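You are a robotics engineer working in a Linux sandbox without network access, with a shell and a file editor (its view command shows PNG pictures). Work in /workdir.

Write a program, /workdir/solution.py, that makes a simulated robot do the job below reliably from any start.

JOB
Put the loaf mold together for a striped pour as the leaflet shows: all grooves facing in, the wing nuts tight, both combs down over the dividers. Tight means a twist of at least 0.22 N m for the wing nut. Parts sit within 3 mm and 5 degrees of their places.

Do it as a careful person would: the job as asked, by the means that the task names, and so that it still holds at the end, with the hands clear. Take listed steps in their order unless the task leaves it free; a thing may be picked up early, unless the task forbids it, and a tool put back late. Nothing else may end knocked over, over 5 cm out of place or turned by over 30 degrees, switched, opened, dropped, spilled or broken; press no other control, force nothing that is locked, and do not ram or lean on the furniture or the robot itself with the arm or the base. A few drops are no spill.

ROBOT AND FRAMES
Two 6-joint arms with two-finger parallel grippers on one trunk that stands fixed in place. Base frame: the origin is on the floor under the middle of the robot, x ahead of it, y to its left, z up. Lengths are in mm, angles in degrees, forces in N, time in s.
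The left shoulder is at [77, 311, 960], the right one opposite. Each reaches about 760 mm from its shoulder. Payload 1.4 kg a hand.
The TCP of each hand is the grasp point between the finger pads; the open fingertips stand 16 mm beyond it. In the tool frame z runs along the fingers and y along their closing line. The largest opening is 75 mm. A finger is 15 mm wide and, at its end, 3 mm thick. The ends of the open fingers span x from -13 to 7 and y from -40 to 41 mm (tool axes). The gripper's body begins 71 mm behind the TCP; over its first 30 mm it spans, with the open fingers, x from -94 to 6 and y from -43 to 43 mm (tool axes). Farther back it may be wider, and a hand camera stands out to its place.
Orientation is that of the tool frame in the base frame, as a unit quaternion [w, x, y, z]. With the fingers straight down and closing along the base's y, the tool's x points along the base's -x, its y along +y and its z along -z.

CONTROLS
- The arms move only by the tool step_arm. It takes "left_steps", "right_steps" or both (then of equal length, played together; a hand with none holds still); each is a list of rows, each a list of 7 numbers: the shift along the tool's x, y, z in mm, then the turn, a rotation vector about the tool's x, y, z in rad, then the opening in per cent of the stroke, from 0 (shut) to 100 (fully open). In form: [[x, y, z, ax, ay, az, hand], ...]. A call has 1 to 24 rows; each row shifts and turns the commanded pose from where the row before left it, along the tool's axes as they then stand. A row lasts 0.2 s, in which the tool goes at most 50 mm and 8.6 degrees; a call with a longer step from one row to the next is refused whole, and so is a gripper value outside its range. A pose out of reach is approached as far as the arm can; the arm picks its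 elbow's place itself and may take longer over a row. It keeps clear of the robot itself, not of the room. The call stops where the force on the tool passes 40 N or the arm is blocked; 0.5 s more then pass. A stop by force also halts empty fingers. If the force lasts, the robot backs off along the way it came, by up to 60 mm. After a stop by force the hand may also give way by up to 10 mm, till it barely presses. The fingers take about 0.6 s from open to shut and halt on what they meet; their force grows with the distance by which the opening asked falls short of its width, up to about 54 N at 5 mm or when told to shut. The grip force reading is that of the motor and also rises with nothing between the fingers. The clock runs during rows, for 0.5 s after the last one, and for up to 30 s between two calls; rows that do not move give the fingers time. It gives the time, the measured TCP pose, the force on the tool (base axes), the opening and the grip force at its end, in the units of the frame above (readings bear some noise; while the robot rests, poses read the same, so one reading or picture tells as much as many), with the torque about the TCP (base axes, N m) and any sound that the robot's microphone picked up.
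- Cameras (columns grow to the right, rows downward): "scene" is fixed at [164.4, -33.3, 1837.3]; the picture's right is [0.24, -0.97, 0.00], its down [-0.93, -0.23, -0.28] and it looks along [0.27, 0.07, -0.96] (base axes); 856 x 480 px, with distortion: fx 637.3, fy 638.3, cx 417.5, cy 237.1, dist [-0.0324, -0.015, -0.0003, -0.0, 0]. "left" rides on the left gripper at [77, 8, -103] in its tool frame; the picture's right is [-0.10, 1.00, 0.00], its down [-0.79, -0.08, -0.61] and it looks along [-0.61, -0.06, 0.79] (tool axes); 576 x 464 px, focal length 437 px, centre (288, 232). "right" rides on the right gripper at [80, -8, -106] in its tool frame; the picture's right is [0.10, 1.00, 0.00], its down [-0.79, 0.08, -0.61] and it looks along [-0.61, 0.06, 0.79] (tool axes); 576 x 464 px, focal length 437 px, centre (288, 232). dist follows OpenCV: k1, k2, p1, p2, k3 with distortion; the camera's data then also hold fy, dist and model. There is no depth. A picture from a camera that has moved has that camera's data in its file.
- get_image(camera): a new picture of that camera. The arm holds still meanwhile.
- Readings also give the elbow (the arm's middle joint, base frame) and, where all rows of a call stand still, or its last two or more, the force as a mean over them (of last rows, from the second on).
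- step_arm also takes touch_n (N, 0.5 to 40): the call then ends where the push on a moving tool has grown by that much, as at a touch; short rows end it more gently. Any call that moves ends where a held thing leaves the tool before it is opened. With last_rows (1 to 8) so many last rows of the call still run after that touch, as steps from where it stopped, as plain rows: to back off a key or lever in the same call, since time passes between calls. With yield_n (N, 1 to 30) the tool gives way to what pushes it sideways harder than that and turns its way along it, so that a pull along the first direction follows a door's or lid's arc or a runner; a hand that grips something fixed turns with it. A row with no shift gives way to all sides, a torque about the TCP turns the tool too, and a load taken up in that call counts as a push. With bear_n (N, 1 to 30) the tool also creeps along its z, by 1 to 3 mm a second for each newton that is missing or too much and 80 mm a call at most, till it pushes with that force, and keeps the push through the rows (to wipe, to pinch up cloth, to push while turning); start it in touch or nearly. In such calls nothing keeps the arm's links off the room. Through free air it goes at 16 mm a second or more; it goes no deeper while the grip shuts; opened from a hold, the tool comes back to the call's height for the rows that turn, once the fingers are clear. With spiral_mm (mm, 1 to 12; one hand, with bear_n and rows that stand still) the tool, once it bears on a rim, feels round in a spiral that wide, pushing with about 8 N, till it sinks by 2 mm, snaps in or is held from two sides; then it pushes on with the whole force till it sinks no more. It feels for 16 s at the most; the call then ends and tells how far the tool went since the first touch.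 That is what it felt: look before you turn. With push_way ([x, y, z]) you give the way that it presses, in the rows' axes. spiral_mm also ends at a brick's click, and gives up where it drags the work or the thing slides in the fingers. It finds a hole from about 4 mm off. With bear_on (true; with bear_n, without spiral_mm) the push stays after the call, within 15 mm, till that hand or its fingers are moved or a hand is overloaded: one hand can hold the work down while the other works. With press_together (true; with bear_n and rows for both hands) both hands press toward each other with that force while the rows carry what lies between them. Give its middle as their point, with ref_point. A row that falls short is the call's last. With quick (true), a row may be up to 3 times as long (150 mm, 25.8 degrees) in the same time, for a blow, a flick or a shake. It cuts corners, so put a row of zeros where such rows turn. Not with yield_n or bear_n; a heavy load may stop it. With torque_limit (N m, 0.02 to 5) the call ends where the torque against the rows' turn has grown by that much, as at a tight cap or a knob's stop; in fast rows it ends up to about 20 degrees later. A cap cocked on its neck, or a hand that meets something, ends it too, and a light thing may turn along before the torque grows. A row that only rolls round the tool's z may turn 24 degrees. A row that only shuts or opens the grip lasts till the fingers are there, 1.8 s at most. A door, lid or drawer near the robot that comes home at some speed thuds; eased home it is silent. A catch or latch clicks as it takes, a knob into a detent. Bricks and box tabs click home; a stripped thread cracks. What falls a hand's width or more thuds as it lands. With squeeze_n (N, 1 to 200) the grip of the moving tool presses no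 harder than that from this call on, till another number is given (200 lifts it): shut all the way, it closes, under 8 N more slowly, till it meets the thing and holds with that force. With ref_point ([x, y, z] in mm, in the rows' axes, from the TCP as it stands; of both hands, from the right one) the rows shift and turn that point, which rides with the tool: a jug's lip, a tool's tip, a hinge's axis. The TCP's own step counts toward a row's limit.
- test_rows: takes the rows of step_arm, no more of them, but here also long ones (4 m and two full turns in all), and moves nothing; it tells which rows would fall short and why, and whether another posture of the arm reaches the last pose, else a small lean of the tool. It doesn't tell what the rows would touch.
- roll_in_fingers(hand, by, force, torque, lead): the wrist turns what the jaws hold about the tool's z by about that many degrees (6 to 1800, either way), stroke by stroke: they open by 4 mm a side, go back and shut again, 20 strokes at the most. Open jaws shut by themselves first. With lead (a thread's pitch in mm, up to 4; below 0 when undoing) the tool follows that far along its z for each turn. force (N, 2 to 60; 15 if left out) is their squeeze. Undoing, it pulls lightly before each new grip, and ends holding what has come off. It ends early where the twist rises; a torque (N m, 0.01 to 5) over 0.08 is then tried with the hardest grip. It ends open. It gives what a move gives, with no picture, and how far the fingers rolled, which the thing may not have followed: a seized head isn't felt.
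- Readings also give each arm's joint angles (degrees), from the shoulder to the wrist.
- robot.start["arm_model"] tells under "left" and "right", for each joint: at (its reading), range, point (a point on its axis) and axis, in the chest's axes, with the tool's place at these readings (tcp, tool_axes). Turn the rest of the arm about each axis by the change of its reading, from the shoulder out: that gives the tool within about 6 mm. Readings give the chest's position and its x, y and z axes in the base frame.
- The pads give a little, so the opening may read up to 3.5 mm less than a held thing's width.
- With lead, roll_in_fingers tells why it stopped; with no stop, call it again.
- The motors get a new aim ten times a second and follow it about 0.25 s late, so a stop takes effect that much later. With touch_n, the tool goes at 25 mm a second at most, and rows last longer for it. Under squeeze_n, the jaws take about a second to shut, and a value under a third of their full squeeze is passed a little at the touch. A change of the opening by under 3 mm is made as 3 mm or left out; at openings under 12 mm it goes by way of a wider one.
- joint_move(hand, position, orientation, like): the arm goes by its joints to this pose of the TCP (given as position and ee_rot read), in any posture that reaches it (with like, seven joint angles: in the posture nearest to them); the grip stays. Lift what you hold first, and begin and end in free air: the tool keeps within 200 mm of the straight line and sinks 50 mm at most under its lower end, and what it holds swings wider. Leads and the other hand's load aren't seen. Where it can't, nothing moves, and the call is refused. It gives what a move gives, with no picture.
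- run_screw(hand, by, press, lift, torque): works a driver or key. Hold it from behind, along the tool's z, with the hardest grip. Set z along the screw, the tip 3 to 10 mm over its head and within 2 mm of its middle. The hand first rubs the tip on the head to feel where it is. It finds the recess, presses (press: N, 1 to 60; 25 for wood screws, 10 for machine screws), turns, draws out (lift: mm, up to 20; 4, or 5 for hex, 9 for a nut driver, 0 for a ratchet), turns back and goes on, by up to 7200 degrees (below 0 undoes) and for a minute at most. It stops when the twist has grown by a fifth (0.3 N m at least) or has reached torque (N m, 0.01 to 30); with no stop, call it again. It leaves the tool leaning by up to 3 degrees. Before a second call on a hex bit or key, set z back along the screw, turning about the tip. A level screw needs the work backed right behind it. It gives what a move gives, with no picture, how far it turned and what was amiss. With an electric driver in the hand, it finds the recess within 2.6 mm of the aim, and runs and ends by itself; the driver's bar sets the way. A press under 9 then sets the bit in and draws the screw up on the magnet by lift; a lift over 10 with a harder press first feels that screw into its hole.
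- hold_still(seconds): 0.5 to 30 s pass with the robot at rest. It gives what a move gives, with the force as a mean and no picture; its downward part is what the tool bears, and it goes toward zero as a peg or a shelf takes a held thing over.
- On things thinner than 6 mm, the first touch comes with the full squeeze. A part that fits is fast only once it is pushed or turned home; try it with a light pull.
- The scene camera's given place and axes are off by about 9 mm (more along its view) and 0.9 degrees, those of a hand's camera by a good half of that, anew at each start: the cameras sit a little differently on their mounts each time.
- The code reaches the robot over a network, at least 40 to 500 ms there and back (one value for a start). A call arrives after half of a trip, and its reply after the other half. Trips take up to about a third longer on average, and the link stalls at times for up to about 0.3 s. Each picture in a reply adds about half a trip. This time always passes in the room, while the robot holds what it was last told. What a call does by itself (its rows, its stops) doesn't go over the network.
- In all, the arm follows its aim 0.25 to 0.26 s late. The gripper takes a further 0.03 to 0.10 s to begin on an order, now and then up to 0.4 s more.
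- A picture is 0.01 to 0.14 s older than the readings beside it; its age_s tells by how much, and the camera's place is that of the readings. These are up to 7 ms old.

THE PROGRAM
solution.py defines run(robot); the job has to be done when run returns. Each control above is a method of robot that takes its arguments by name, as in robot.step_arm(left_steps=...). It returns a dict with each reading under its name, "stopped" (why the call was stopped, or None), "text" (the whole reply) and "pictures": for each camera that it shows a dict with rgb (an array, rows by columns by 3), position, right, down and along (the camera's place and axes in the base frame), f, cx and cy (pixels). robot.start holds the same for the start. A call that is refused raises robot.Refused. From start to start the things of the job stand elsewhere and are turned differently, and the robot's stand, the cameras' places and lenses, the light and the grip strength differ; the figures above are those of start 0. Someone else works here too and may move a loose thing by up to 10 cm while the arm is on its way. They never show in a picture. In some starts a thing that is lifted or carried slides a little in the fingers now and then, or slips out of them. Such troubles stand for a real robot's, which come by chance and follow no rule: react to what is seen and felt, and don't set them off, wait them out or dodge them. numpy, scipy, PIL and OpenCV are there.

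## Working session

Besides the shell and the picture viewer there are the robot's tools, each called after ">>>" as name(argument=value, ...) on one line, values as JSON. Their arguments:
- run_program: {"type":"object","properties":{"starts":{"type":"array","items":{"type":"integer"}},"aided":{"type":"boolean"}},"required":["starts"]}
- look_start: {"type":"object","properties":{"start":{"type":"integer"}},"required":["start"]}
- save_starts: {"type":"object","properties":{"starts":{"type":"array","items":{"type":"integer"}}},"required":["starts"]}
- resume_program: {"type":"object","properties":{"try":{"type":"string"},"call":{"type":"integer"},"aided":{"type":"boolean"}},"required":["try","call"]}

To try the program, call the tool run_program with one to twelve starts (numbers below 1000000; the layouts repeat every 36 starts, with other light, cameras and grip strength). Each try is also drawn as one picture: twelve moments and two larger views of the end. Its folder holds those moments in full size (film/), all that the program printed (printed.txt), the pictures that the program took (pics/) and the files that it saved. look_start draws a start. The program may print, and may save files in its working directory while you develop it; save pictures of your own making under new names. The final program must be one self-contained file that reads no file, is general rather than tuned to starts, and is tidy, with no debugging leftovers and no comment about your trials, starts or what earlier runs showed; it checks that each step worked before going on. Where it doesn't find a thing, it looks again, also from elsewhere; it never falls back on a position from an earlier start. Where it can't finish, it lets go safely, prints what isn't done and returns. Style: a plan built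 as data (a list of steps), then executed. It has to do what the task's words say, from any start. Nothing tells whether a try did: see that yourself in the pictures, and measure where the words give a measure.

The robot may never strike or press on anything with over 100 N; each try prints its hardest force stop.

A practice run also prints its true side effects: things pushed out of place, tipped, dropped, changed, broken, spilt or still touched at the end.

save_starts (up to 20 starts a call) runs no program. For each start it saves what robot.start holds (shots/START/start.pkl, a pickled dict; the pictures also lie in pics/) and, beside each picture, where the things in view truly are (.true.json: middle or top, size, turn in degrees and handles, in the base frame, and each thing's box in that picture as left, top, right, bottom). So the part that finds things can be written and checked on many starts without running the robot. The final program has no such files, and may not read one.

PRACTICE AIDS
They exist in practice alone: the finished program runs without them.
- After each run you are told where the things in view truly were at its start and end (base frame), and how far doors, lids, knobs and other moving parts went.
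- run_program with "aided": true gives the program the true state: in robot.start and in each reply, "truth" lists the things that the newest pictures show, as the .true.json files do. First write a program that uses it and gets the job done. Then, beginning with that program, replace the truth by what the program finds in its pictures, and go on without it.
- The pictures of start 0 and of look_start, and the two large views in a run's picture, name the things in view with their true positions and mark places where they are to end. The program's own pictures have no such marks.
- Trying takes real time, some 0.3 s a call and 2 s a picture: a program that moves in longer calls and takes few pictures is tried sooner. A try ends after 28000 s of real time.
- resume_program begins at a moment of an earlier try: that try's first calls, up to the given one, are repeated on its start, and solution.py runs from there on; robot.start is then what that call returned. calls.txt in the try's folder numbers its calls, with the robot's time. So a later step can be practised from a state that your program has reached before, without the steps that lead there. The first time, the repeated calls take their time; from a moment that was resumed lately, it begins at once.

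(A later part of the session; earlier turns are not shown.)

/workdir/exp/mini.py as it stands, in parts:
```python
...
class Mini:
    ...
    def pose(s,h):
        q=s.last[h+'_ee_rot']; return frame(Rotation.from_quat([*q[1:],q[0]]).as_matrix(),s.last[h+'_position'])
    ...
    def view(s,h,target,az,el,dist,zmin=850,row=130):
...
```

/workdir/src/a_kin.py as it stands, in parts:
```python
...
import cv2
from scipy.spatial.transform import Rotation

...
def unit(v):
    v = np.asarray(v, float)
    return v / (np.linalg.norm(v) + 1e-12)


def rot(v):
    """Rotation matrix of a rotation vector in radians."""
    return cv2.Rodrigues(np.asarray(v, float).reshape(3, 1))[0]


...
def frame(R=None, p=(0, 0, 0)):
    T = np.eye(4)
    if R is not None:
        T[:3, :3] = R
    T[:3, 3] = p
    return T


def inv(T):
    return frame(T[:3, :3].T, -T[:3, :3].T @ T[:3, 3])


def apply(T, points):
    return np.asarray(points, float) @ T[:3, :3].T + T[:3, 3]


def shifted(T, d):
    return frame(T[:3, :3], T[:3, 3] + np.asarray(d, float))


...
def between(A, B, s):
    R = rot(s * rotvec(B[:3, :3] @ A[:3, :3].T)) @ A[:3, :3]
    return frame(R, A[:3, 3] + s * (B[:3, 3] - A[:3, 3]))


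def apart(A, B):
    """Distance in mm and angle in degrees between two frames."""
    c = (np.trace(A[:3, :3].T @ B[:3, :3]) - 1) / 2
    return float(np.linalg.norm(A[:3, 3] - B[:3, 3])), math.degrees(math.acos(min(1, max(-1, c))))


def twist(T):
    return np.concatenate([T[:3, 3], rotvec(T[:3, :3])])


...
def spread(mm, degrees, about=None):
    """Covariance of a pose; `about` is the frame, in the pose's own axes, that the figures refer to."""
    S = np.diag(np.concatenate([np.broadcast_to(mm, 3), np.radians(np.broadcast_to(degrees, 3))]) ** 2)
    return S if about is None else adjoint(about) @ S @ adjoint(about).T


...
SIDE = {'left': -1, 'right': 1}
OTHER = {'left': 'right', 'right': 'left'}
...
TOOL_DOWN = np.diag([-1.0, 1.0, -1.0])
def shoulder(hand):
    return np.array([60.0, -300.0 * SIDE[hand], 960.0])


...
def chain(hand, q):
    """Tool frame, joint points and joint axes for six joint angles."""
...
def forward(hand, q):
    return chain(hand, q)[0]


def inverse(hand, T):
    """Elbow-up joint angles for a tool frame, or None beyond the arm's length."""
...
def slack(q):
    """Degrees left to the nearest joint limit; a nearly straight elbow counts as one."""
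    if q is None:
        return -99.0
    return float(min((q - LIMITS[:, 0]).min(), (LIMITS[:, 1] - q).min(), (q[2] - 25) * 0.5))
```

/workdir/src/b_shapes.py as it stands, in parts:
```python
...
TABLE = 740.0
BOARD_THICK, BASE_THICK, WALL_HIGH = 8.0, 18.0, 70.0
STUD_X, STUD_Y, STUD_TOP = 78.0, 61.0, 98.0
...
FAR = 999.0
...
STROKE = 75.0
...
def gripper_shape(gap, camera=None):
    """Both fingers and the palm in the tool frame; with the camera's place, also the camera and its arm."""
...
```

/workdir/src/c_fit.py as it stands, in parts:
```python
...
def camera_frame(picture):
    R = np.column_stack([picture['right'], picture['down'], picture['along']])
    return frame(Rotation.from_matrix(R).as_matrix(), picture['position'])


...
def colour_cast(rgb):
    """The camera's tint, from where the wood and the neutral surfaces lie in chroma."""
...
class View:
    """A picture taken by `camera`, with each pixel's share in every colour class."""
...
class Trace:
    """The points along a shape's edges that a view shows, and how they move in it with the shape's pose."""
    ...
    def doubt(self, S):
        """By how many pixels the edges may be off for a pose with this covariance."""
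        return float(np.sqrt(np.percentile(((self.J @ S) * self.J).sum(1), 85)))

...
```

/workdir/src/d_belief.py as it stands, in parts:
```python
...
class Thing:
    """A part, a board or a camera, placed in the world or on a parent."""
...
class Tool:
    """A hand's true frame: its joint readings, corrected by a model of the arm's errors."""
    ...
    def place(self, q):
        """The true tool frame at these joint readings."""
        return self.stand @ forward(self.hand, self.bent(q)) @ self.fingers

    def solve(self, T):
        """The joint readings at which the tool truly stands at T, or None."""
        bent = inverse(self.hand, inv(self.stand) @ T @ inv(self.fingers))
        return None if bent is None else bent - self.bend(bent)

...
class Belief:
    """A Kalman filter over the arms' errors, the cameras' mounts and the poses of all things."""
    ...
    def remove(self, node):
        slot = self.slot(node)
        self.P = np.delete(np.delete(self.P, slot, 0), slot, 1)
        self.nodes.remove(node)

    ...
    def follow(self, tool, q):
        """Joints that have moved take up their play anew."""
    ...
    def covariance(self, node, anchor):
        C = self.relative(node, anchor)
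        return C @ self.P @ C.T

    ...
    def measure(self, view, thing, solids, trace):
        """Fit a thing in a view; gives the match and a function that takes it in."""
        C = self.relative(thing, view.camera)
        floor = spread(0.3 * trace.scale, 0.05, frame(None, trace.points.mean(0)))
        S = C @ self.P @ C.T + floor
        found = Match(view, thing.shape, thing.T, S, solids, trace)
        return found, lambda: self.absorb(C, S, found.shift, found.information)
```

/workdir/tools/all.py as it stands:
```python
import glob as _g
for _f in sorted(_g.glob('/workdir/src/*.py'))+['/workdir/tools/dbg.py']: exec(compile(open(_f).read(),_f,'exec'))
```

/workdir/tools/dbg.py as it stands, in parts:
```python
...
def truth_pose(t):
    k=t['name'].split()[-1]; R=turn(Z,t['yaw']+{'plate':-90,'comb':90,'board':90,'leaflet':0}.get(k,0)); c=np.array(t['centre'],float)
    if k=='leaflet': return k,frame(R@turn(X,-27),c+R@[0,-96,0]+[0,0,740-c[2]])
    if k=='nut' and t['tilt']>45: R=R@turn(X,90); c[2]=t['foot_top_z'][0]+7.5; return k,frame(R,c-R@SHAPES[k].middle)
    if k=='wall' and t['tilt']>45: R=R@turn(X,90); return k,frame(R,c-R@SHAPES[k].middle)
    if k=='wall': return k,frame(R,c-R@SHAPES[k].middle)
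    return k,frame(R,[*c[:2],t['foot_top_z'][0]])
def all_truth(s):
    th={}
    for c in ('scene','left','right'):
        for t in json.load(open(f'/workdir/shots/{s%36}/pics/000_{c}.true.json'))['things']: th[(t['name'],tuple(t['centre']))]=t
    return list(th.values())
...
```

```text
left 0.96 173 [  88.35    5.72 -116.57] [0.33 0.27 0.19 0.13 0.12 0.09]
left 0.95 170 [  88.41    5.54 -116.66] [0.27 0.24 0.17 0.11 0.1  0.07]
left 0.91 167 [  88.4     5.59 -116.7 ] [0.23 0.22 0.16 0.11 0.08 0.06]
right 0.98 203 [ 75.11 -14.31 -98.46] [0.41 0.3  0.19 0.14 0.15 0.1 ]
right 0.96 208 [ 74.95 -14.17 -98.41] [0.27 0.21 0.14 0.11 0.11 0.07]
right 0.97 205 [ 74.97 -14.04 -98.49] [0.21 0.18 0.13 0.09 0.08 0.06]
right 0.93 203 [ 74.95 -13.81 -98.57] [0.17 0.16 0.12 0.08 0.07 0.05]
0 l [ 5.09  1.76 -0.57  0.53  2.2   1.43]  bas164:0.98/2 boa73:1.00/0
2 l [-1.24 -0.17  1.09 -0.   -0.07 -0.24]  bas250:0.98/1 boa47:0.99/2 div46:0.98/1 div20:1.00/0 div9:0.89/0
4 l [ 2.11  0.87  0.68 -0.1   0.08 -0.  ]  bas254:0.97/3 boa72:0.95/4 boa44:0.99/2 div65:0.98/2 div44:1.00/0 div36:1.00/0 pla9:0.97/0
6 l [ 0.29 -0.02  0.04 -0.06  0.05 -0.  ]  bas161:0.96/1 boa89:0.98/1 pla63:0.94/1 pla35:0.98/1 wal13:1.00/0
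8 l [ 0.2  -0.15  0.38  0.06 -0.01 -0.09]  bas186:0.99/1 boa23:1.00/0
10 l [ 1.04 -1.35  0.75  0.11  0.07 -0.1 ]  bas197:1.00/2 boa70:0.99/1 boa60:0.97/1 div111:0.98/3 div20:0.89/1 pla31:0.87/0 pla15:0.90/0
12 l [ 0.4   0.19  0.42 -0.02  0.08 -0.34]  bas210:0.99/3 boa65:0.97/0 wal130:0.98/1 wal96:0.98/0 pla79:0.99/0 pla76:0.90/0
14 l [-0.03 -0.18 -0.05  0.04 -0.07 -0.06]  bas248:0.99/1 boa42:1.00/3 boa24:1.00/1
16 l [ 0.2  -0.62  0.17  0.07 -0.01 -0.06]  bas208:0.94/1 boa101:0.95/1 boa39:0.99/2 wal91:0.98/1 pla86:0.95/0 pla80:0.99/0
18 l [-0.5  -0.08  0.13 -0.01  0.01  0.12]  bas149:0.97/0 boa64:0.98/1 boa20:1.00/0 div55:0.98/0 div19:1.00/0
20 l [-0.67 -0.14 -0.01  0.03 -0.03 -0.04]  bas172:0.99/1 boa101:0.97/0 pla80:0.94/1 pla34:0.99/0
22 r [ 5.39  1.61 -0.91 -0.49  1.29  1.49]  bas242:0.99/1 boa78:1.00/1 pla43:0.97/1
24 r [ 1.29 -1.92  0.7   0.64 -0.2   0.28]  bas210:0.99/3 boa69:1.00/1 pla9:0.74/1
26 r [-1.74  0.33 -0.35  0.01 -0.25  0.04]  bas197:0.98/3 boa48:0.99/1 boa22:0.96/0
28 r [ 0.78  0.18  0.85 -0.02  0.1  -0.01]  bas256:0.99/1 boa42:0.99/0 boa22:0.96/2 div16:0.99/0
30 r [ 0.47 -0.08 -0.74  0.15  0.02 -0.01]  bas209:0.99/1 boa56:1.00/1 pla29:0.78/1 pla19:0.82/0
32 r [-1.13  0.39 -0.24 -0.07 -0.15  0.05]  bas168:0.96/1 boa73:0.98/1 div16:0.93/0
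34 r [ 1.32 -0.26  0.37 -0.01  0.05  0.28]  bas288:0.99/2 boa32:0.98/0 boa18:0.99/0
36 r [ 0.98 -0.09 -0.05  0.05  0.07  0.14]  bas214:1.00/1 boa95:0.99/0 pla76:0.97/2
38 r [ 0.75  0.43  0.09 -0.05  0.03 -0.06]  bas239:0.86/1 boa57:1.00/0 boa28:1.00/0 div12:0.88/1
40 r [-1.16 -1.14  0.31  0.17 -0.08  0.14]  bas209:0.98/3 boa70:0.99/0 boa47:1.00/0 div37:0.95/0 pla13:0.93/0
42 r [-1.71  0.46  0.1  -0.05 -0.21  0.1 ]  bas148:0.96/3 boa63:0.98/0 div85:0.99/0
44 l [ 0.32  1.38 -0.04 -0.04 -0.01 -0.16]  boa200:0.99/2 wal184:0.99/1 wal149:0.95/1 pla145:0.95/1 pla103:0.87/1 bas34:1.00/1
46 l [ 0.29 -0.46 -0.63  0.06 -0.04  0.19]  wal305:0.96/2 boa62:1.00/0 pla176:0.94/1 wal147:0.93/0 pla111:0.95/1
48 l [ 0.29 -0.25 -0.45 -0.03 -0.03  0.07]  boa143:1.00/1 wal305:0.99/3 bas85:0.94/1 wal171:0.98/1 pla116:0.97/0 pla85:0.96/0 boa21:0.78/2
50 l [ 0.15  0.28  0.31 -0.02 -0.06 -0.11]  boa98:0.98/1 pla133:0.97/0 wal99:0.92/1 pla86:0.99/0
52 l [-0.01 -0.44 -0.36  0.1  -0.02  0.04]  wal341:0.93/0 boa56:0.82/0 pla156:0.96/2 wal130:0.99/0 pla60:0.93/0
54 l [-0.61 -0.63  0.1   0.04 -0.06  0.06]  bas259:0.98/1 boa58:0.97/1 div46:0.97/2
56 l [-1.46 -0.87  0.31  0.21 -0.28  0.07]  bas297:0.92/5 boa66:0.95/2 boa24:0.98/0 div84:0.92/1 div63:0.94/2 div62:1.00/0 com15:1.00/0
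58 r [ 0.83 -0.02  0.31 -0.03  0.25  0.19]  boa104:0.99/1 bas62:0.93/5 nut64:0.91/3 div51:0.83/0 div47:0.92/0
60 r [ 0.48  0.1   0.32 -0.04  0.12 -0.04]  boa106:0.86/0 com100:0.96/1 nut84:0.75/1 nut36:0.86/2 com11:0.88/0
61 r [ 1.01  0.08 -0.09 -0.01  0.09  0.09]  boa92:0.95/0 com202:0.97/6 com181:0.97/1 div165:0.94/0 div77:1.00/1 div61:1.00/3 nut25:0.79/1 nut22:0.89/0
62 r [-0.01 -0.17 -0.39  0.03 -0.04  0.01]  boa84:0.98/0 com212:0.96/1 com182:0.99/0 div86:0.90/0 nut35:0.82/1 div18:0.70/1
63 r [-0.19  0.2   0.01 -0.1  -0.06 -0.04]  div188:0.97/0 div184:0.97/0 bas50:0.99/2 com127:0.93/1 div113:0.89/3 boa38:0.97/0 com107:0.86/2 nut21:0.79/0
64 r [-0.11 -0.02  0.22 -0.01 -0.11 -0.02]  bas145:0.96/1 div186:0.98/2 div142:0.99/0 boa46:0.98/0 div134:0.98/0 com87:0.89/1 boa27:0.96/3 nut13:0.77/1
time 3.0597617626190186
base [0. 0. 0. 0. 0. 0.] 742.0
wall [-1.73 -0.4  -2.15 -0.17  0.04  0.06] 748.1
plate [-1.46 -0.05 -2.54 -0.05  0.03 -0.54] 747.6
wall [ 0.96  1.   -2.21  0.13 -0.02 -0.52] 748.0
plate [-1.18 -0.42 -2.49  0.01 -0.01 -0.52] 747.6
divider [-0.96 -2.67 -2.28 -2.53  0.05 -0.24] 747.6
divider [-1.14 -2.67 -2.27 -2.5   0.08 -0.23] 747.6
divider [-1.31 -2.75 -2.09 -2.49 -0.01 -0.22] 747.7
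comb [-1.47 -0.89 -1.89 -0.23 -0.07 -0.25] 747.9
comb [-1.64 -0.98 -1.84 -0.28 -0.01 -0.26] 747.9
nut [-2.49 -1.8  -0.42  0.12  0.51  0.08] 747.4
nut [-0.87 -1.28 -1.94  0.76 -0.54 -0.2 ] 747.8
nut [ 1.72 -2.42 -0.01 -0.84  0.31  0.06] 746.9
nut [-0.5  -1.85 -1.58  0.96 -0.06 -0.63] 747.4
board [ 1.2   1.03 -2.45  0.12 -0.03 -0.53] 739.7
board [-1.49 -0.55 -2.42 -0.21 -0.04 -0.27] 739.4
left 0.98 192 [  78.2     8.65 -108.61] [0.43 0.31 0.21 0.15 0.16 0.1 ]
left 0.91 189 [  78.16    8.66 -108.76] [0.32 0.24 0.16 0.12 0.12 0.08]
left 0.84 186 [  78.1     8.37 -108.74] [0.25 0.21 0.15 0.1  0.1  0.07]
left 0.78 182 [  78.1     7.96 -108.8 ] [0.21 0.19 0.14 0.09 0.08 0.06]
right 0.94 200 [ 76.3   -4.45 -99.28] [0.41 0.31 0.19 0.15 0.15 0.1 ]
right 0.94 206 [ 76.26  -4.43 -99.38] [0.28 0.22 0.14 0.11 0.11 0.07]
right 0.93 204 [ 76.11  -4.25 -99.39] [0.22 0.18 0.13 0.09 0.09 0.06]
right 0.85 201 [ 76.02  -3.92 -99.46] [0.18 0.16 0.12 0.09 0.07 0.05]
0 l [ 0.3   2.54 -5.44 -2.68  1.67 -4.17]  bas145:0.98/5 boa56:1.00/0
2 l [-0.12  0.86  0.25 -0.23  0.44 -0.49]  bas238:0.98/1 boa45:1.00/1 div27:1.00/0 div14:1.00/0 div11:0.94/1
4 l [-0.41  0.47  0.41 -0.1   0.06  0.03]  bas218:0.97/1 boa35:0.94/1 boa30:1.00/0 div22:1.00/1 div19:1.00/0 nut11:0.80/0 div11:0.91/0
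6 l [ 0.61  1.05  0.09 -0.03 -0.02 -0.13]  bas203:0.99/3 boa64:0.97/1 pla26:0.79/0 pla26:0.97/0
8 l [ 0.58 -0.32  0.36  0.06  0.04 -0.01]  bas164:0.99/1 boa12:0.99/0
10 l [ 0.94  1.74 -0.29 -0.06  0.11  0.17]  bas194:0.97/1 boa35:1.00/1 boa35:0.80/4 nut40:0.99/6 div37:1.00/1
12 l [ 0.36 -1.32  0.75  0.22 -0.12 -0.2 ]  bas207:0.98/3 boa72:1.00/1 boa44:1.00/0 pla68:0.95/0 pla64:0.99/1 nut31:0.89/1
14 l [ 0.18  0.26 -0.39 -0.09  0.01 -0.05]  bas262:0.91/2 boa55:0.99/2 boa15:1.00/0 nut39:0.83/1
16 l [ 0.89 -0.28  0.69  0.07  0.09 -0.07]  bas209:0.98/2 boa35:0.94/0 boa16:1.00/0
18 l [-1.12 -0.06  0.09  0.03 -0.18  0.15]  bas240:1.00/4 boa46:0.99/0 boa19:0.95/0
20 l [-0.25 -0.35 -0.19  0.11 -0.02 -0.16]  bas197:0.88/1 boa63:0.98/1 div77:0.96/2 nut41:0.83/1 div15:1.00/1
22 r [-3.36 -7.21 -6.97  2.85  0.73 -0.74]  bas205:0.99/3 boa56:0.98/2 pla24:0.75/1 pla10:0.95/0
24 r [-2.36  0.38 -0.69  0.15 -0.04  0.04]  bas218:0.93/2 boa63:1.00/0 pla36:0.99/2
26 r [-0.2  -0.37  0.25 -0.08 -0.08  0.21]  bas180:0.99/2 boa62:0.94/1
28 r [-0.07  0.37 -0.94  0.08  0.1   0.21]  bas243:0.96/2 boa97:0.95/0 pla31:0.77/0 pla9:1.00/0
30 r [-0.12  0.61 -1.01  0.01  0.11  0.04]  bas236:0.97/3 boa19:0.92/1 boa16:1.00/1 nut11:0.89/0
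32 r [ 1.02  1.4   1.   -0.19 -0.09  0.29]  bas188:0.97/4 boa74:0.99/1 div129:0.99/1 div39:1.00/0 nut12:0.93/0
34 r [ 0.62 -0.08  0.63  0.02 -0.06  0.13]  bas119:0.99/1 boa79:1.00/0 div26:0.94/1 nut19:0.74/0
36 r [ 1.   -0.4   0.56  0.17  0.12  0.06]  bas195:0.95/2 boa38:0.98/1 div12:0.96/0
38 r [ 0.75  0.11  0.5  -0.08  0.09  0.13]  bas196:0.97/1 boa31:0.95/0 nut45:0.84/1 boa11:1.00/0
40 r [ 1.08 -0.23 -0.2   0.06  0.08  0.18]  bas190:0.97/1 boa70:1.00/0 pla31:0.65/0 pla27:0.94/0
42 r [ 0.01 -0.49  0.12  0.06  0.05  0.16]  bas258:1.00/1 boa64:0.97/1 pla13:0.85/1
time 1.953176736831665
base [0. 0. 0. 0. 0. 0.] 741.7
wall [ 2.45  3.6  -1.24  7.74 -1.83  0.3 ] 746.1
plate [ 0.12 -0.44 -2.63 -0.06 -0.01 -0.27] 747.4
wall [-0.99  0.64 -2.13  0.17 -0.02 -0.31] 748.1
plate [ 1.48 -0.4  -2.4  -0.12 -0.05 -0.25] 747.8
divider [ 0.06 -2.35 -1.88 -2.52  0.12  0.06] 747.6
divider [ 0.24 -2.39 -1.92 -2.5   0.07  0.02] 747.5
divider [ 0.22 -2.48 -1.61 -2.48  0.09  0.05] 747.8
comb [ 0.3  -0.57 -1.41 -0.29 -0.03  0.03] 747.9
comb [ 1.33 -0.74 -1.39 -0.45 -0.02 -0.01] 747.8
nut [-0.42 -1.3  -0.19  2.42  0.13  0.02] 748.0
nut [ 0.6  -1.47 -1.58  4.28  1.09 -1.3 ] 747.4
nut [-0.39 -1.83 -0.61  0.1   0.85  0.19] 747.4
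nut [-0.6  -0.69 -1.53  1.99  0.59 -1.23] 748.1
board [-0.67  0.38 -2.3   0.17 -0.   -0.27] 739.9
board [ 0.16 -0.39 -1.92 -0.24  0.11  0.05] 739.5
```

View /workdir/pics/a.png

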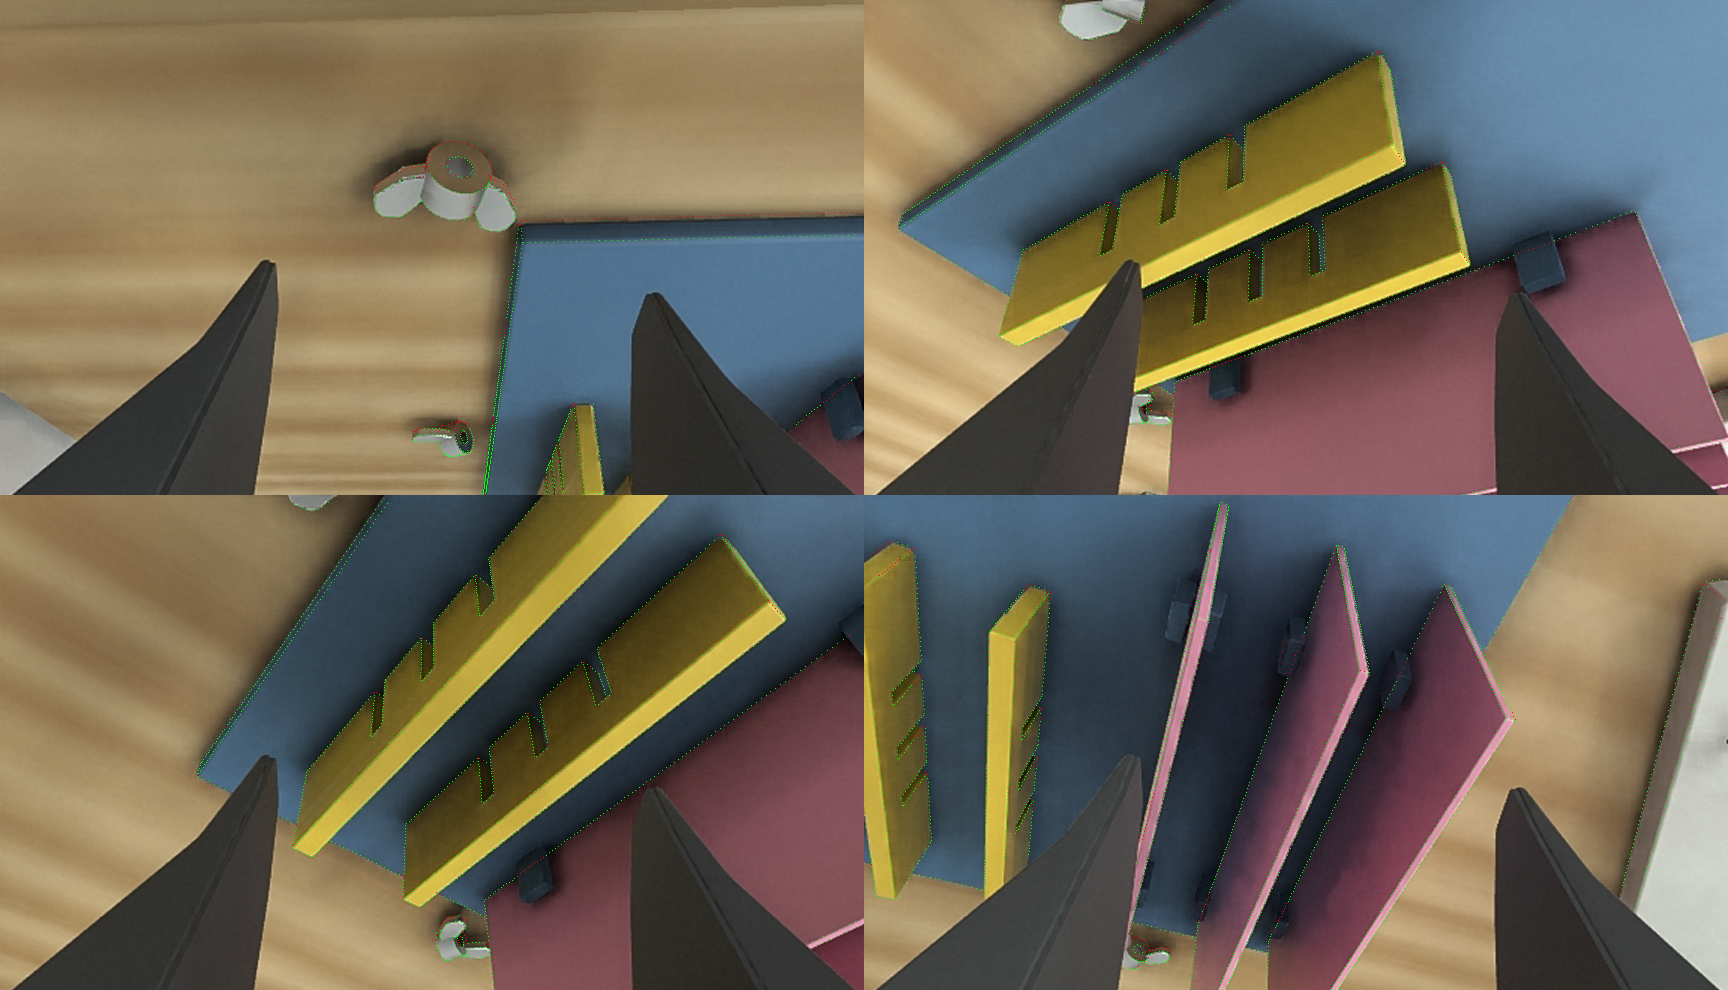

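```bash
cd /workdir; sed -i 's/BOARD_THICK, BASE_THICK, WALL_HIGH = 8.0, 18.0, 70.0/BOARD_THICK, BASE_THICK, WALL_HIGH = 8.0, 20.0, 70.0/' src/b_shapes.py
cat > src/e_space.py <<'E'


# ---------------------------------------------------------------- free space

STAND = np.array([[[-75, -415, 808], [166, 415, 896]], [[-70, -45, 896], [15, 45, 1400]], [[-110, -150, 1330], [90, 150, 1600]]], float)
NEXT, AFTER = [1, 2, 0], [2, 0, 1]


def placed(boxes, T):
    """Boxes as rows of centre, half size and axes."""
    return np.hstack([apply(T, boxes.mean(1)), (boxes[:, 1] - boxes[:, 0]) / 2, np.tile(T[:3, :3].ravel(), (len(boxes), 1))])


def separation(A, B, enough=40.0):
    """The least distance between two sets of boxes, up to `enough`; below 0 they overlap."""
    Rb = B[:, 6:].reshape(-1, 3, 3)
    outside = np.maximum(np.abs((A[None, :, :3] - B[:, None, :3]) @ Rb) - B[:, None, 3:6], 0)
    j, i = np.nonzero(np.sqrt((outside ** 2).sum(-1)) - np.sqrt((A[:, 3:6] ** 2).sum(1)) < enough)
    if not len(i):
        return enough
    Ra, a, b = A[i, 6:].reshape(-1, 3, 3), A[i, 3:6, None], B[j, None, 3:6]
    R = Ra.transpose(0, 2, 1) @ Rb[j]
    t = Ra.transpose(0, 2, 1) @ (B[j, :3] - A[i, :3])[..., None]
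    Q = np.abs(R)
    faces_a = np.abs(t[..., 0]) - a[..., 0] - (Q * b).sum(2)
    faces_b = np.abs((t * R).sum(1)) - b[:, 0] - (Q * a).sum(1)
    crossed = (np.abs(t[:, AFTER] * R[:, NEXT] - t[:, NEXT] * R[:, AFTER]) - a[:, NEXT] * Q[:, AFTER] - a[:, AFTER] * Q[:, NEXT]
               - b[..., NEXT] * Q[..., AFTER] - b[..., AFTER] * Q[..., NEXT] - 0.01) / np.sqrt(np.maximum(1 - R ** 2, 1e-6))
    return min(enough, float(np.maximum(np.maximum(faces_a, faces_b).max(1), crossed.max((1, 2))).min()))


def links(hand, q):
    """Boxes round the shoulder, upper arm, forearm and wrist."""
    _, points, axes = chain(hand, q)
    rows = []
    for a, b, half in ((points[0] - 60 * Z, points[0] + Z, 42), (points[1], points[2], 42), (points[2], points[3], 46), (points[3], points[4], 50)):
        way = unit(b - a)
        R = np.column_stack([np.cross(axes[1], way), axes[1], way])
        rows.append(np.concatenate([(a + b) / 2, [half, half, np.linalg.norm(b - a) / 2 + 35], R.ravel()]))
    return np.array(rows)


class Space:
    """What one arm has to keep clear of."""

    def __init__(self, arm, obstacles):
        self.arm, self.obstacles = arm, obstacles

    def hand_room(self, T, gap, enough=40.0):
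        return separation(placed(self.arm.hull(gap), T), self.obstacles, enough)

    def room(self, q, gap, load=None, enough=40.0):
        """Clearance of the whole arm at these joint readings; `load` is a carried (shape, pose in the hand)."""
        T = self.arm.tool.place(q)
        own = links(self.arm.hand, q)
        hand = placed(self.arm.hull(gap), T)
        if load is not None:
            hand = np.vstack([hand, placed(load[0].hull, T @ load[1])])
        return min(separation(np.vstack([hand, own[2:]]), self.obstacles, enough), separation(hand, own[:2], enough) + 10)

    def route(self, start, goal, gap, load=None, margin=25.0):
        """Joint waypoints from start to goal, or None. Close to either end, less clearance is asked for."""
        tool = self.arm.tool
        ends = [(tool.place(q), self.room(q, gap, load)) for q in (start, goal)]

        def passable(a, b):
            n = int(np.abs(b - a) @ [0.5, 0.5, 0.4, 0.25, 0.2, 0.15]) + 2
            for s in np.random.default_rng(0).permutation(np.linspace(0, 1, n)):
                q = a + s * (b - a)
                T = tool.place(q)
                need = min([margin] + [room - 2 + 0.12 * np.dot(apart(T, end), [1, 1]) for end, room in ends])
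                if self.room(q, gap, load, need + 1) < need:
                    return False
            return True

        nodes = [start, goal]
        for q, (T, _) in zip((start, goal), ends):
            inward = unit((shoulder(self.arm.hand) - T[:3, 3]) * [1, 1, 0])
            for up, back in ((35, 0), (70, 0), (110, 0), (160, 0), (40, 40), (80, 60), (140, 70), (200, 90), (60, -60), (170, -70), (240, -60)):
                nodes.append(tool.solve(shifted(T, up * Z + back * inward)))
        rng = np.random.default_rng(0)
        for extra in (0, 25, 60):
            nodes = [q for q in nodes[2:] + [(start + goal) / 2 + rng.normal([0, -10, -5, 0, 0, 0], [25, 15, 20, 20, 20, 40]) for _ in range(extra)]
                     if slack(q) > 2 and self.room(q, gap, load) > min(margin, ends[0][1] + 5, ends[1][1] + 5)]
            nodes = [start, goal] + nodes
            path = shortest(nodes, passable)
            if path:
                return path
        return None


def shortest(nodes, passable):
    """The shortest chain from the first node to the second; links are tested only when they come up."""
    Q = np.array(nodes) * [1, 1, 1, 0.5, 0.5, 0.25]
    cost = np.linalg.norm(Q[:, None] - Q[None], axis=-1) + 8
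    good = set()
    for _ in range(150):
        distance, before = dijkstra(cost, indices=0, return_predecessors=True)
        if not np.isfinite(distance[1]):
            return None
        order = [1]
        while order[0]:
            order.insert(0, before[order[0]])
        for i, j in zip(order, order[1:]):
            if (i, j) not in good and not passable(nodes[i], nodes[j]):
                cost[i, j] = cost[j, i] = 0
                break
            good.add((i, j))
        else:
            return [nodes[i] for i in order[1:]]
    return None
E
cat > src/f_cell.py <<'E'


# ---------------------------------------------------------------- moving and looking

class Trouble(Exception):
    """A step did not go as planned."""


def read_frame(reply, hand):
    w, x, y, z = reply[hand + '_ee_rot']
    return frame(Rotation.from_quat([x, y, z, w]).as_matrix(), reply[hand + '_position'])


def read_joints(reply, hand):
    q = inverse(hand, read_frame(reply, hand))
    return np.delete(reply[hand + '_joint angles'], 2) if q is None else q


class Arm:
    """One arm: where it is, where it was told to be, and what it holds."""

    DEAD_BAND = np.array([0.2, 0.33, 0.22, 0.18, 0.22, 0.2])
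    DROOP = np.array([0, 0.7, 0.7, 0.7, 0.7, 0])

    def __init__(self, hand, start, belief):
        self.hand, self.held, self.hulls = hand, None, {}
        self.tool = belief.add(Tool(hand, read_joints(start, hand)), np.diag(Tool.SPREAD ** 2))
        picture = start['pictures'][hand]
        self.camera = belief.add(Thing('camera', inv(read_frame(start, hand)) @ camera_frame(picture), self.tool), spread(6, 0.3))
        self.casts = [colour_cast(picture['rgb'])]
        self.aim, self.opening, self.gap = read_frame(start, hand), STROKE, start[hand + '_finger_gap']

    @property
    def T(self):
        return self.tool.T

    @property
    def q(self):
        return self.tool.q

    @property
    def load(self):
        return None if self.held is None else (self.held.shape, self.held.local)

    def hull(self, gap):
        if round(gap) not in self.hulls:
            self.hulls[round(gap)] = gripper_shape(round(gap), self.camera.local[:3, 3]).hull
        return self.hulls[round(gap)]

    def boxes(self):
        rows = [links(self.hand, self.q), placed(self.hull(self.gap), self.T)]
        return np.vstack(rows + ([placed(self.held.shape.hull, self.held.T)] if self.held else []))

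    def droop(self, q):
        """By how much the joints hang behind their aim under the load in the hand."""
        T, points, axes = chain(self.hand, q)
        return self.DROOP * self.tool.load * 0.00981 * (np.cross(T[:3, 3] - points, Z) * axes).sum(1)


class Cell:
    """The robot, and what it knows of the table."""

    def __init__(self, robot):
        self.robot, self.belief, self.things = robot, Belief(), []
        self.arms = {hand: Arm(hand, robot.start, self.belief) for hand in SIDE}
        self.reply, self.reserved = robot.start, []

    def other(self, arm):
        return self.arms[OTHER[arm.hand]]

    def all(self, kind):
        return [thing for thing in self.things if thing.kind == kind]

    def add(self, thing, S):
        self.things.append(thing)
        return self.belief.add(thing, S)

    def forget(self, thing):
        self.things.remove(thing)
        self.belief.remove(thing)

    def obstacles(self, without=()):
        rows = [placed(STAND, np.eye(4)), placed(np.array([[[0, -FAR, TABLE - 50], [FAR, FAR, TABLE]]]), np.eye(4))]
        rows += [placed(t.shape.hull, t.T) for t in self.things if t not in without and not isinstance(t.parent, Tool)]
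        return np.vstack(rows)

    def space(self, arm, without=(), alone=False):
        """Free space for an arm; `alone` assumes that the other one has made way."""
        rows = self.obstacles(without)
        if not alone:
            rows = np.vstack([rows, self.other(arm).boxes() + np.array([0] * 3 + [8] * 3 + [0] * 9)])
        return Space(arm, rows)

    def send(self, orders, **options):
        """Play lists of (commanded frame, opening in mm), one per arm. Gives the reason for a stop, or None."""
        count = max(len(rows) for rows in orders.values())
        for first in range(0, count, 24):
            steps = {}
            for arm, rows in orders.items():
                steps[arm.hand + '_steps'] = []
                for k in range(first, min(first + 24, count)):
                    T, opening = rows[min(k, len(rows) - 1)]
                    steps[arm.hand + '_steps'].append([*map(float, twist(inv(arm.aim) @ T)), float(np.clip(opening / STROKE * 100, 0, 100))])
                    arm.aim, arm.opening = T, opening
            self.reply = self.robot.step_arm(**steps, **options)
            for arm in self.arms.values():
                self.belief.follow(arm.tool, read_joints(self.reply, arm.hand))
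                arm.gap = self.reply[arm.hand + '_finger_gap']
            if self.reply['stopped']:
                for arm in orders:
                    arm.aim = read_frame(self.reply, arm.hand)
                return self.reply['stopped']
        return None

    def rows_through(self, arm, waypoints, speed, opening=None):
        """Rows along joint waypoints, leading each joint by its dead band and its droop. Also gives the last lead."""
        opening = arm.opening if opening is None else opening
        aim = inverse(arm.hand, arm.aim)
        lead = np.clip(aim - arm.q - arm.droop(arm.q), -arm.DEAD_BAND, arm.DEAD_BAND)
        rows, here = [], arm.q
        for q in waypoints:
            share = np.minimum(np.abs(q - here) / 0.12, 1)
            lead = lead + share * (np.sign(q - here) * arm.DEAD_BAND - lead)
            goal = q + lead + arm.droop(q)
            rows += [(T, opening) for T in joint_line(arm.hand, aim, goal, speed)]
            aim, here = goal, q
        return rows, lead

    def go(self, plans, speed=35.0, opening=None, free=True, **options):
        """Move arms through their joint waypoints. In `free` air, whatever they miss by corrects later aims."""
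        made = {arm: self.rows_through(arm, waypoints, speed, opening) for arm, waypoints in plans.items()}
        stopped = self.send({arm: rows for arm, (rows, _) in made.items()}, **options)
        for arm, (_, lead) in made.items():
            if free and not stopped:
                arm.aim = between(arm.aim, forward(arm.hand, arm.q + lead + arm.droop(arm.q)), 0.6)
        return stopped

    def line(self, arm, T, step=12.0):
        """Joint waypoints on the straight way to a true pose."""
        mm, degrees = apart(arm.T, T)
        n = max(1, math.ceil(max(mm / step, degrees / 6)))
        waypoints = [arm.tool.solve(between(arm.T, T, (k + 1) / n)) for k in range(n)]
        if min(slack(q) for q in waypoints) < 0:
            raise Trouble('a straight move leads out of reach')
        return waypoints

    def slide(self, arm, T, step=12.0, opening=None, free=True, **options):
        return self.go({arm: self.line(arm, T, step)}, 35.0, opening, free, **options)

    def travel(self, arm, goal, opening=None, without=()):
        """Go round everything to these joint readings."""
        gap = arm.gap if opening is None else max(arm.gap, opening)
        route = self.space(arm, without).route(arm.q, goal, gap, arm.load)
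        if route is None:
            raise Trouble(f'no way for the {arm.hand} arm')
        stopped = self.go({arm: route}, 35.0, opening)
        if stopped:
            raise Trouble(f'the {arm.hand} arm stopped: {stopped}')

    def fingers(self, arm, opening, **options):
        return self.send({arm: [(arm.aim, opening)] * 4}, **options)

    def solids(self, but=None):
        solids = [(gripper_shape(arm.gap, None), arm.T) for arm in self.arms.values()]
        return solids + [(t.shape, t.T) for t in self.things if t is not but]

    def picture(self, arm):
        picture = self.robot.get_image(camera=arm.hand)['pictures'][arm.hand]
        if len(arm.casts) < 9:
            arm.casts.append(colour_cast(picture['rgb']))
        return View(picture, arm.camera, np.median(arm.casts, 0))

    def check_mount(self, arm, view):
        """The fingers in the picture tell where the camera truly sits."""
        fingers = Thing('fingers', np.eye(4), arm.tool)
        fingers.shape = gripper_shape(arm.gap)
        found, take = self.belief.measure(view, fingers, [], Trace(view, fingers.shape, fingers.T, []))
        if found.support > 0.6:
            take()

    def regard(self, view):
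        """Fit everything known that the view shows, the plainest first. Gives each thing's match."""
        solids = self.solids()
        traces = {t: Trace(view, t.shape, t.T, [s for s in solids if s[0] is not t.shape or np.abs(s[1] - t.T).max() > 0]) for t in self.things}
        shown = [t for t in self.things if traces[t].seen > 8]
        doubts = {t: traces[t].doubt(self.belief.covariance(t, view.camera)) for t in shown}
        matches = {}
        for thing in sorted(shown, key=lambda t: (doubts[t] + 2) / traces[t].seen):
            solids = self.solids(thing)
            trace = Trace(view, thing.shape, thing.T, solids)
            if trace.seen < 8 + 2 * min(10, trace.doubt(self.belief.covariance(thing, view.camera)) if trace.count else 0):
                continue
            found, take = self.belief.measure(view, thing, solids, trace)
            found.good = found.support > 0.55 and found.surprise < 40
            if found.good:
                take()
            matches[thing] = found
        return matches

    def look(self, arm):
        return self.regard(self.picture(arm))


def joint_line(hand, a, b, speed):
    """Tool frames between two sets of joint angles, spaced to suit a row."""
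    n = 1
    while True:
        frames = [forward(hand, a + (b - a) * k / n) for k in range(n + 1)]
        worst = max(max(mm / speed, degrees / 8) for mm, degrees in map(apart, frames, frames[1:]))
        if worst <= 1:
            return frames[1:]
        n = max(n + 1, int(n * min(worst, 4)))
E
sed -i 's/^from scipy.spatial.transform import Rotation/from scipy.sparse.csgraph import dijkstra\nfrom scipy.spatial.transform import Rotation/' src/a_kin.py
cat > exp/t_space.py <<'E'
exec(open('/workdir/tools/all.py').read())
rng=np.random.default_rng(0)
from scipy.optimize import minimize
for k in range(8):
    A=placed(np.array([[[-20,-5,-10],[20,5,10.]]]),frame(rot(rng.normal(size=3)),rng.normal(size=3)*20)); B=placed(np.array([[[-30,-2,-2],[30,2,2.]]]),frame(rot(rng.normal(size=3)),[0,0,0]))
    f=lambda x:np.sum((A[0,:3]+A[0,6:].reshape(3,3)@(x[:3]*A[0,3:6])-B[0,:3]-B[0,6:].reshape(3,3)@(x[3:]*B[0,3:6]))**2)
    print(separation(A,B),minimize(f,np.zeros(6),bounds=[(-1,1)]*6).fun**.5)
class R: start=pickle.load(open('/workdir/shots/8/start.pkl','rb'))
c=Cell(R)
for t in all_truth(8): k,T=truth_pose(t); c.add(Thing(k,T),spread(1,1))
a=c.arms['right']; sp=c.space(a); t0=time.time()
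q=a.tool.solve(frame(TOOL_DOWN,[272,-79,790])); print(q,sp.room(q,50),sp.room(a.q,75))
for i in range(100): sp.room(q,50)
print((time.time()-t0)*10,'ms'); t0=time.time()
for i in range(100): a.tool.solve(frame(TOOL_DOWN,[272,-79,790]))
print((time.time()-t0)*10,'ms'); t0=time.time()
print(sp.route(a.tool.solve(frame(TOOL_DOWN,[330,-480,790])),q,50),time.time()-t0)
E
python3 exp/t_space.py
```

```text
0.9375143234538399 0.9479152749400541
2.8680065003373336 2.8680065003373394
1.4042698321114742 1.4174210372018206
-6.811821556290586 3.59260851301434e-07
39.98031362416114 39.99059581794038
7.2357021743881305 7.235702174388845
-3.6306378833827395 1.569554318059684e-07
21.21586815690698 21.23961344614939
[ 40.8   27.91 115.23  36.18  90.    40.8 ] -1.4699261051700034 40.0
0.3687405586242676 ms
0.029206275939941406 ms
[array([-29.82,  24.3 , 102.01,  52.94,  90.  , -29.82]), array([ 40.8 ,  16.53, 103.22,  59.53,  90.  ,  40.8 ]), array([ 40.8 ,  27.91, 115.23,  36.18,  90.  ,  40.8 ])] 0.10251426696777344
```

```bash
cd /workdir; ls; wc -l src/*.py
```

```text
exp
old
pics
runs
shots
solution.py
src
start0
tools
  189 src/a_kin.py
  176 src/b_shapes.py
  291 src/c_fit.py
  161 src/d_belief.py
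  111 src/e_space.py
  212 src/f_cell.py
 1140 total
```

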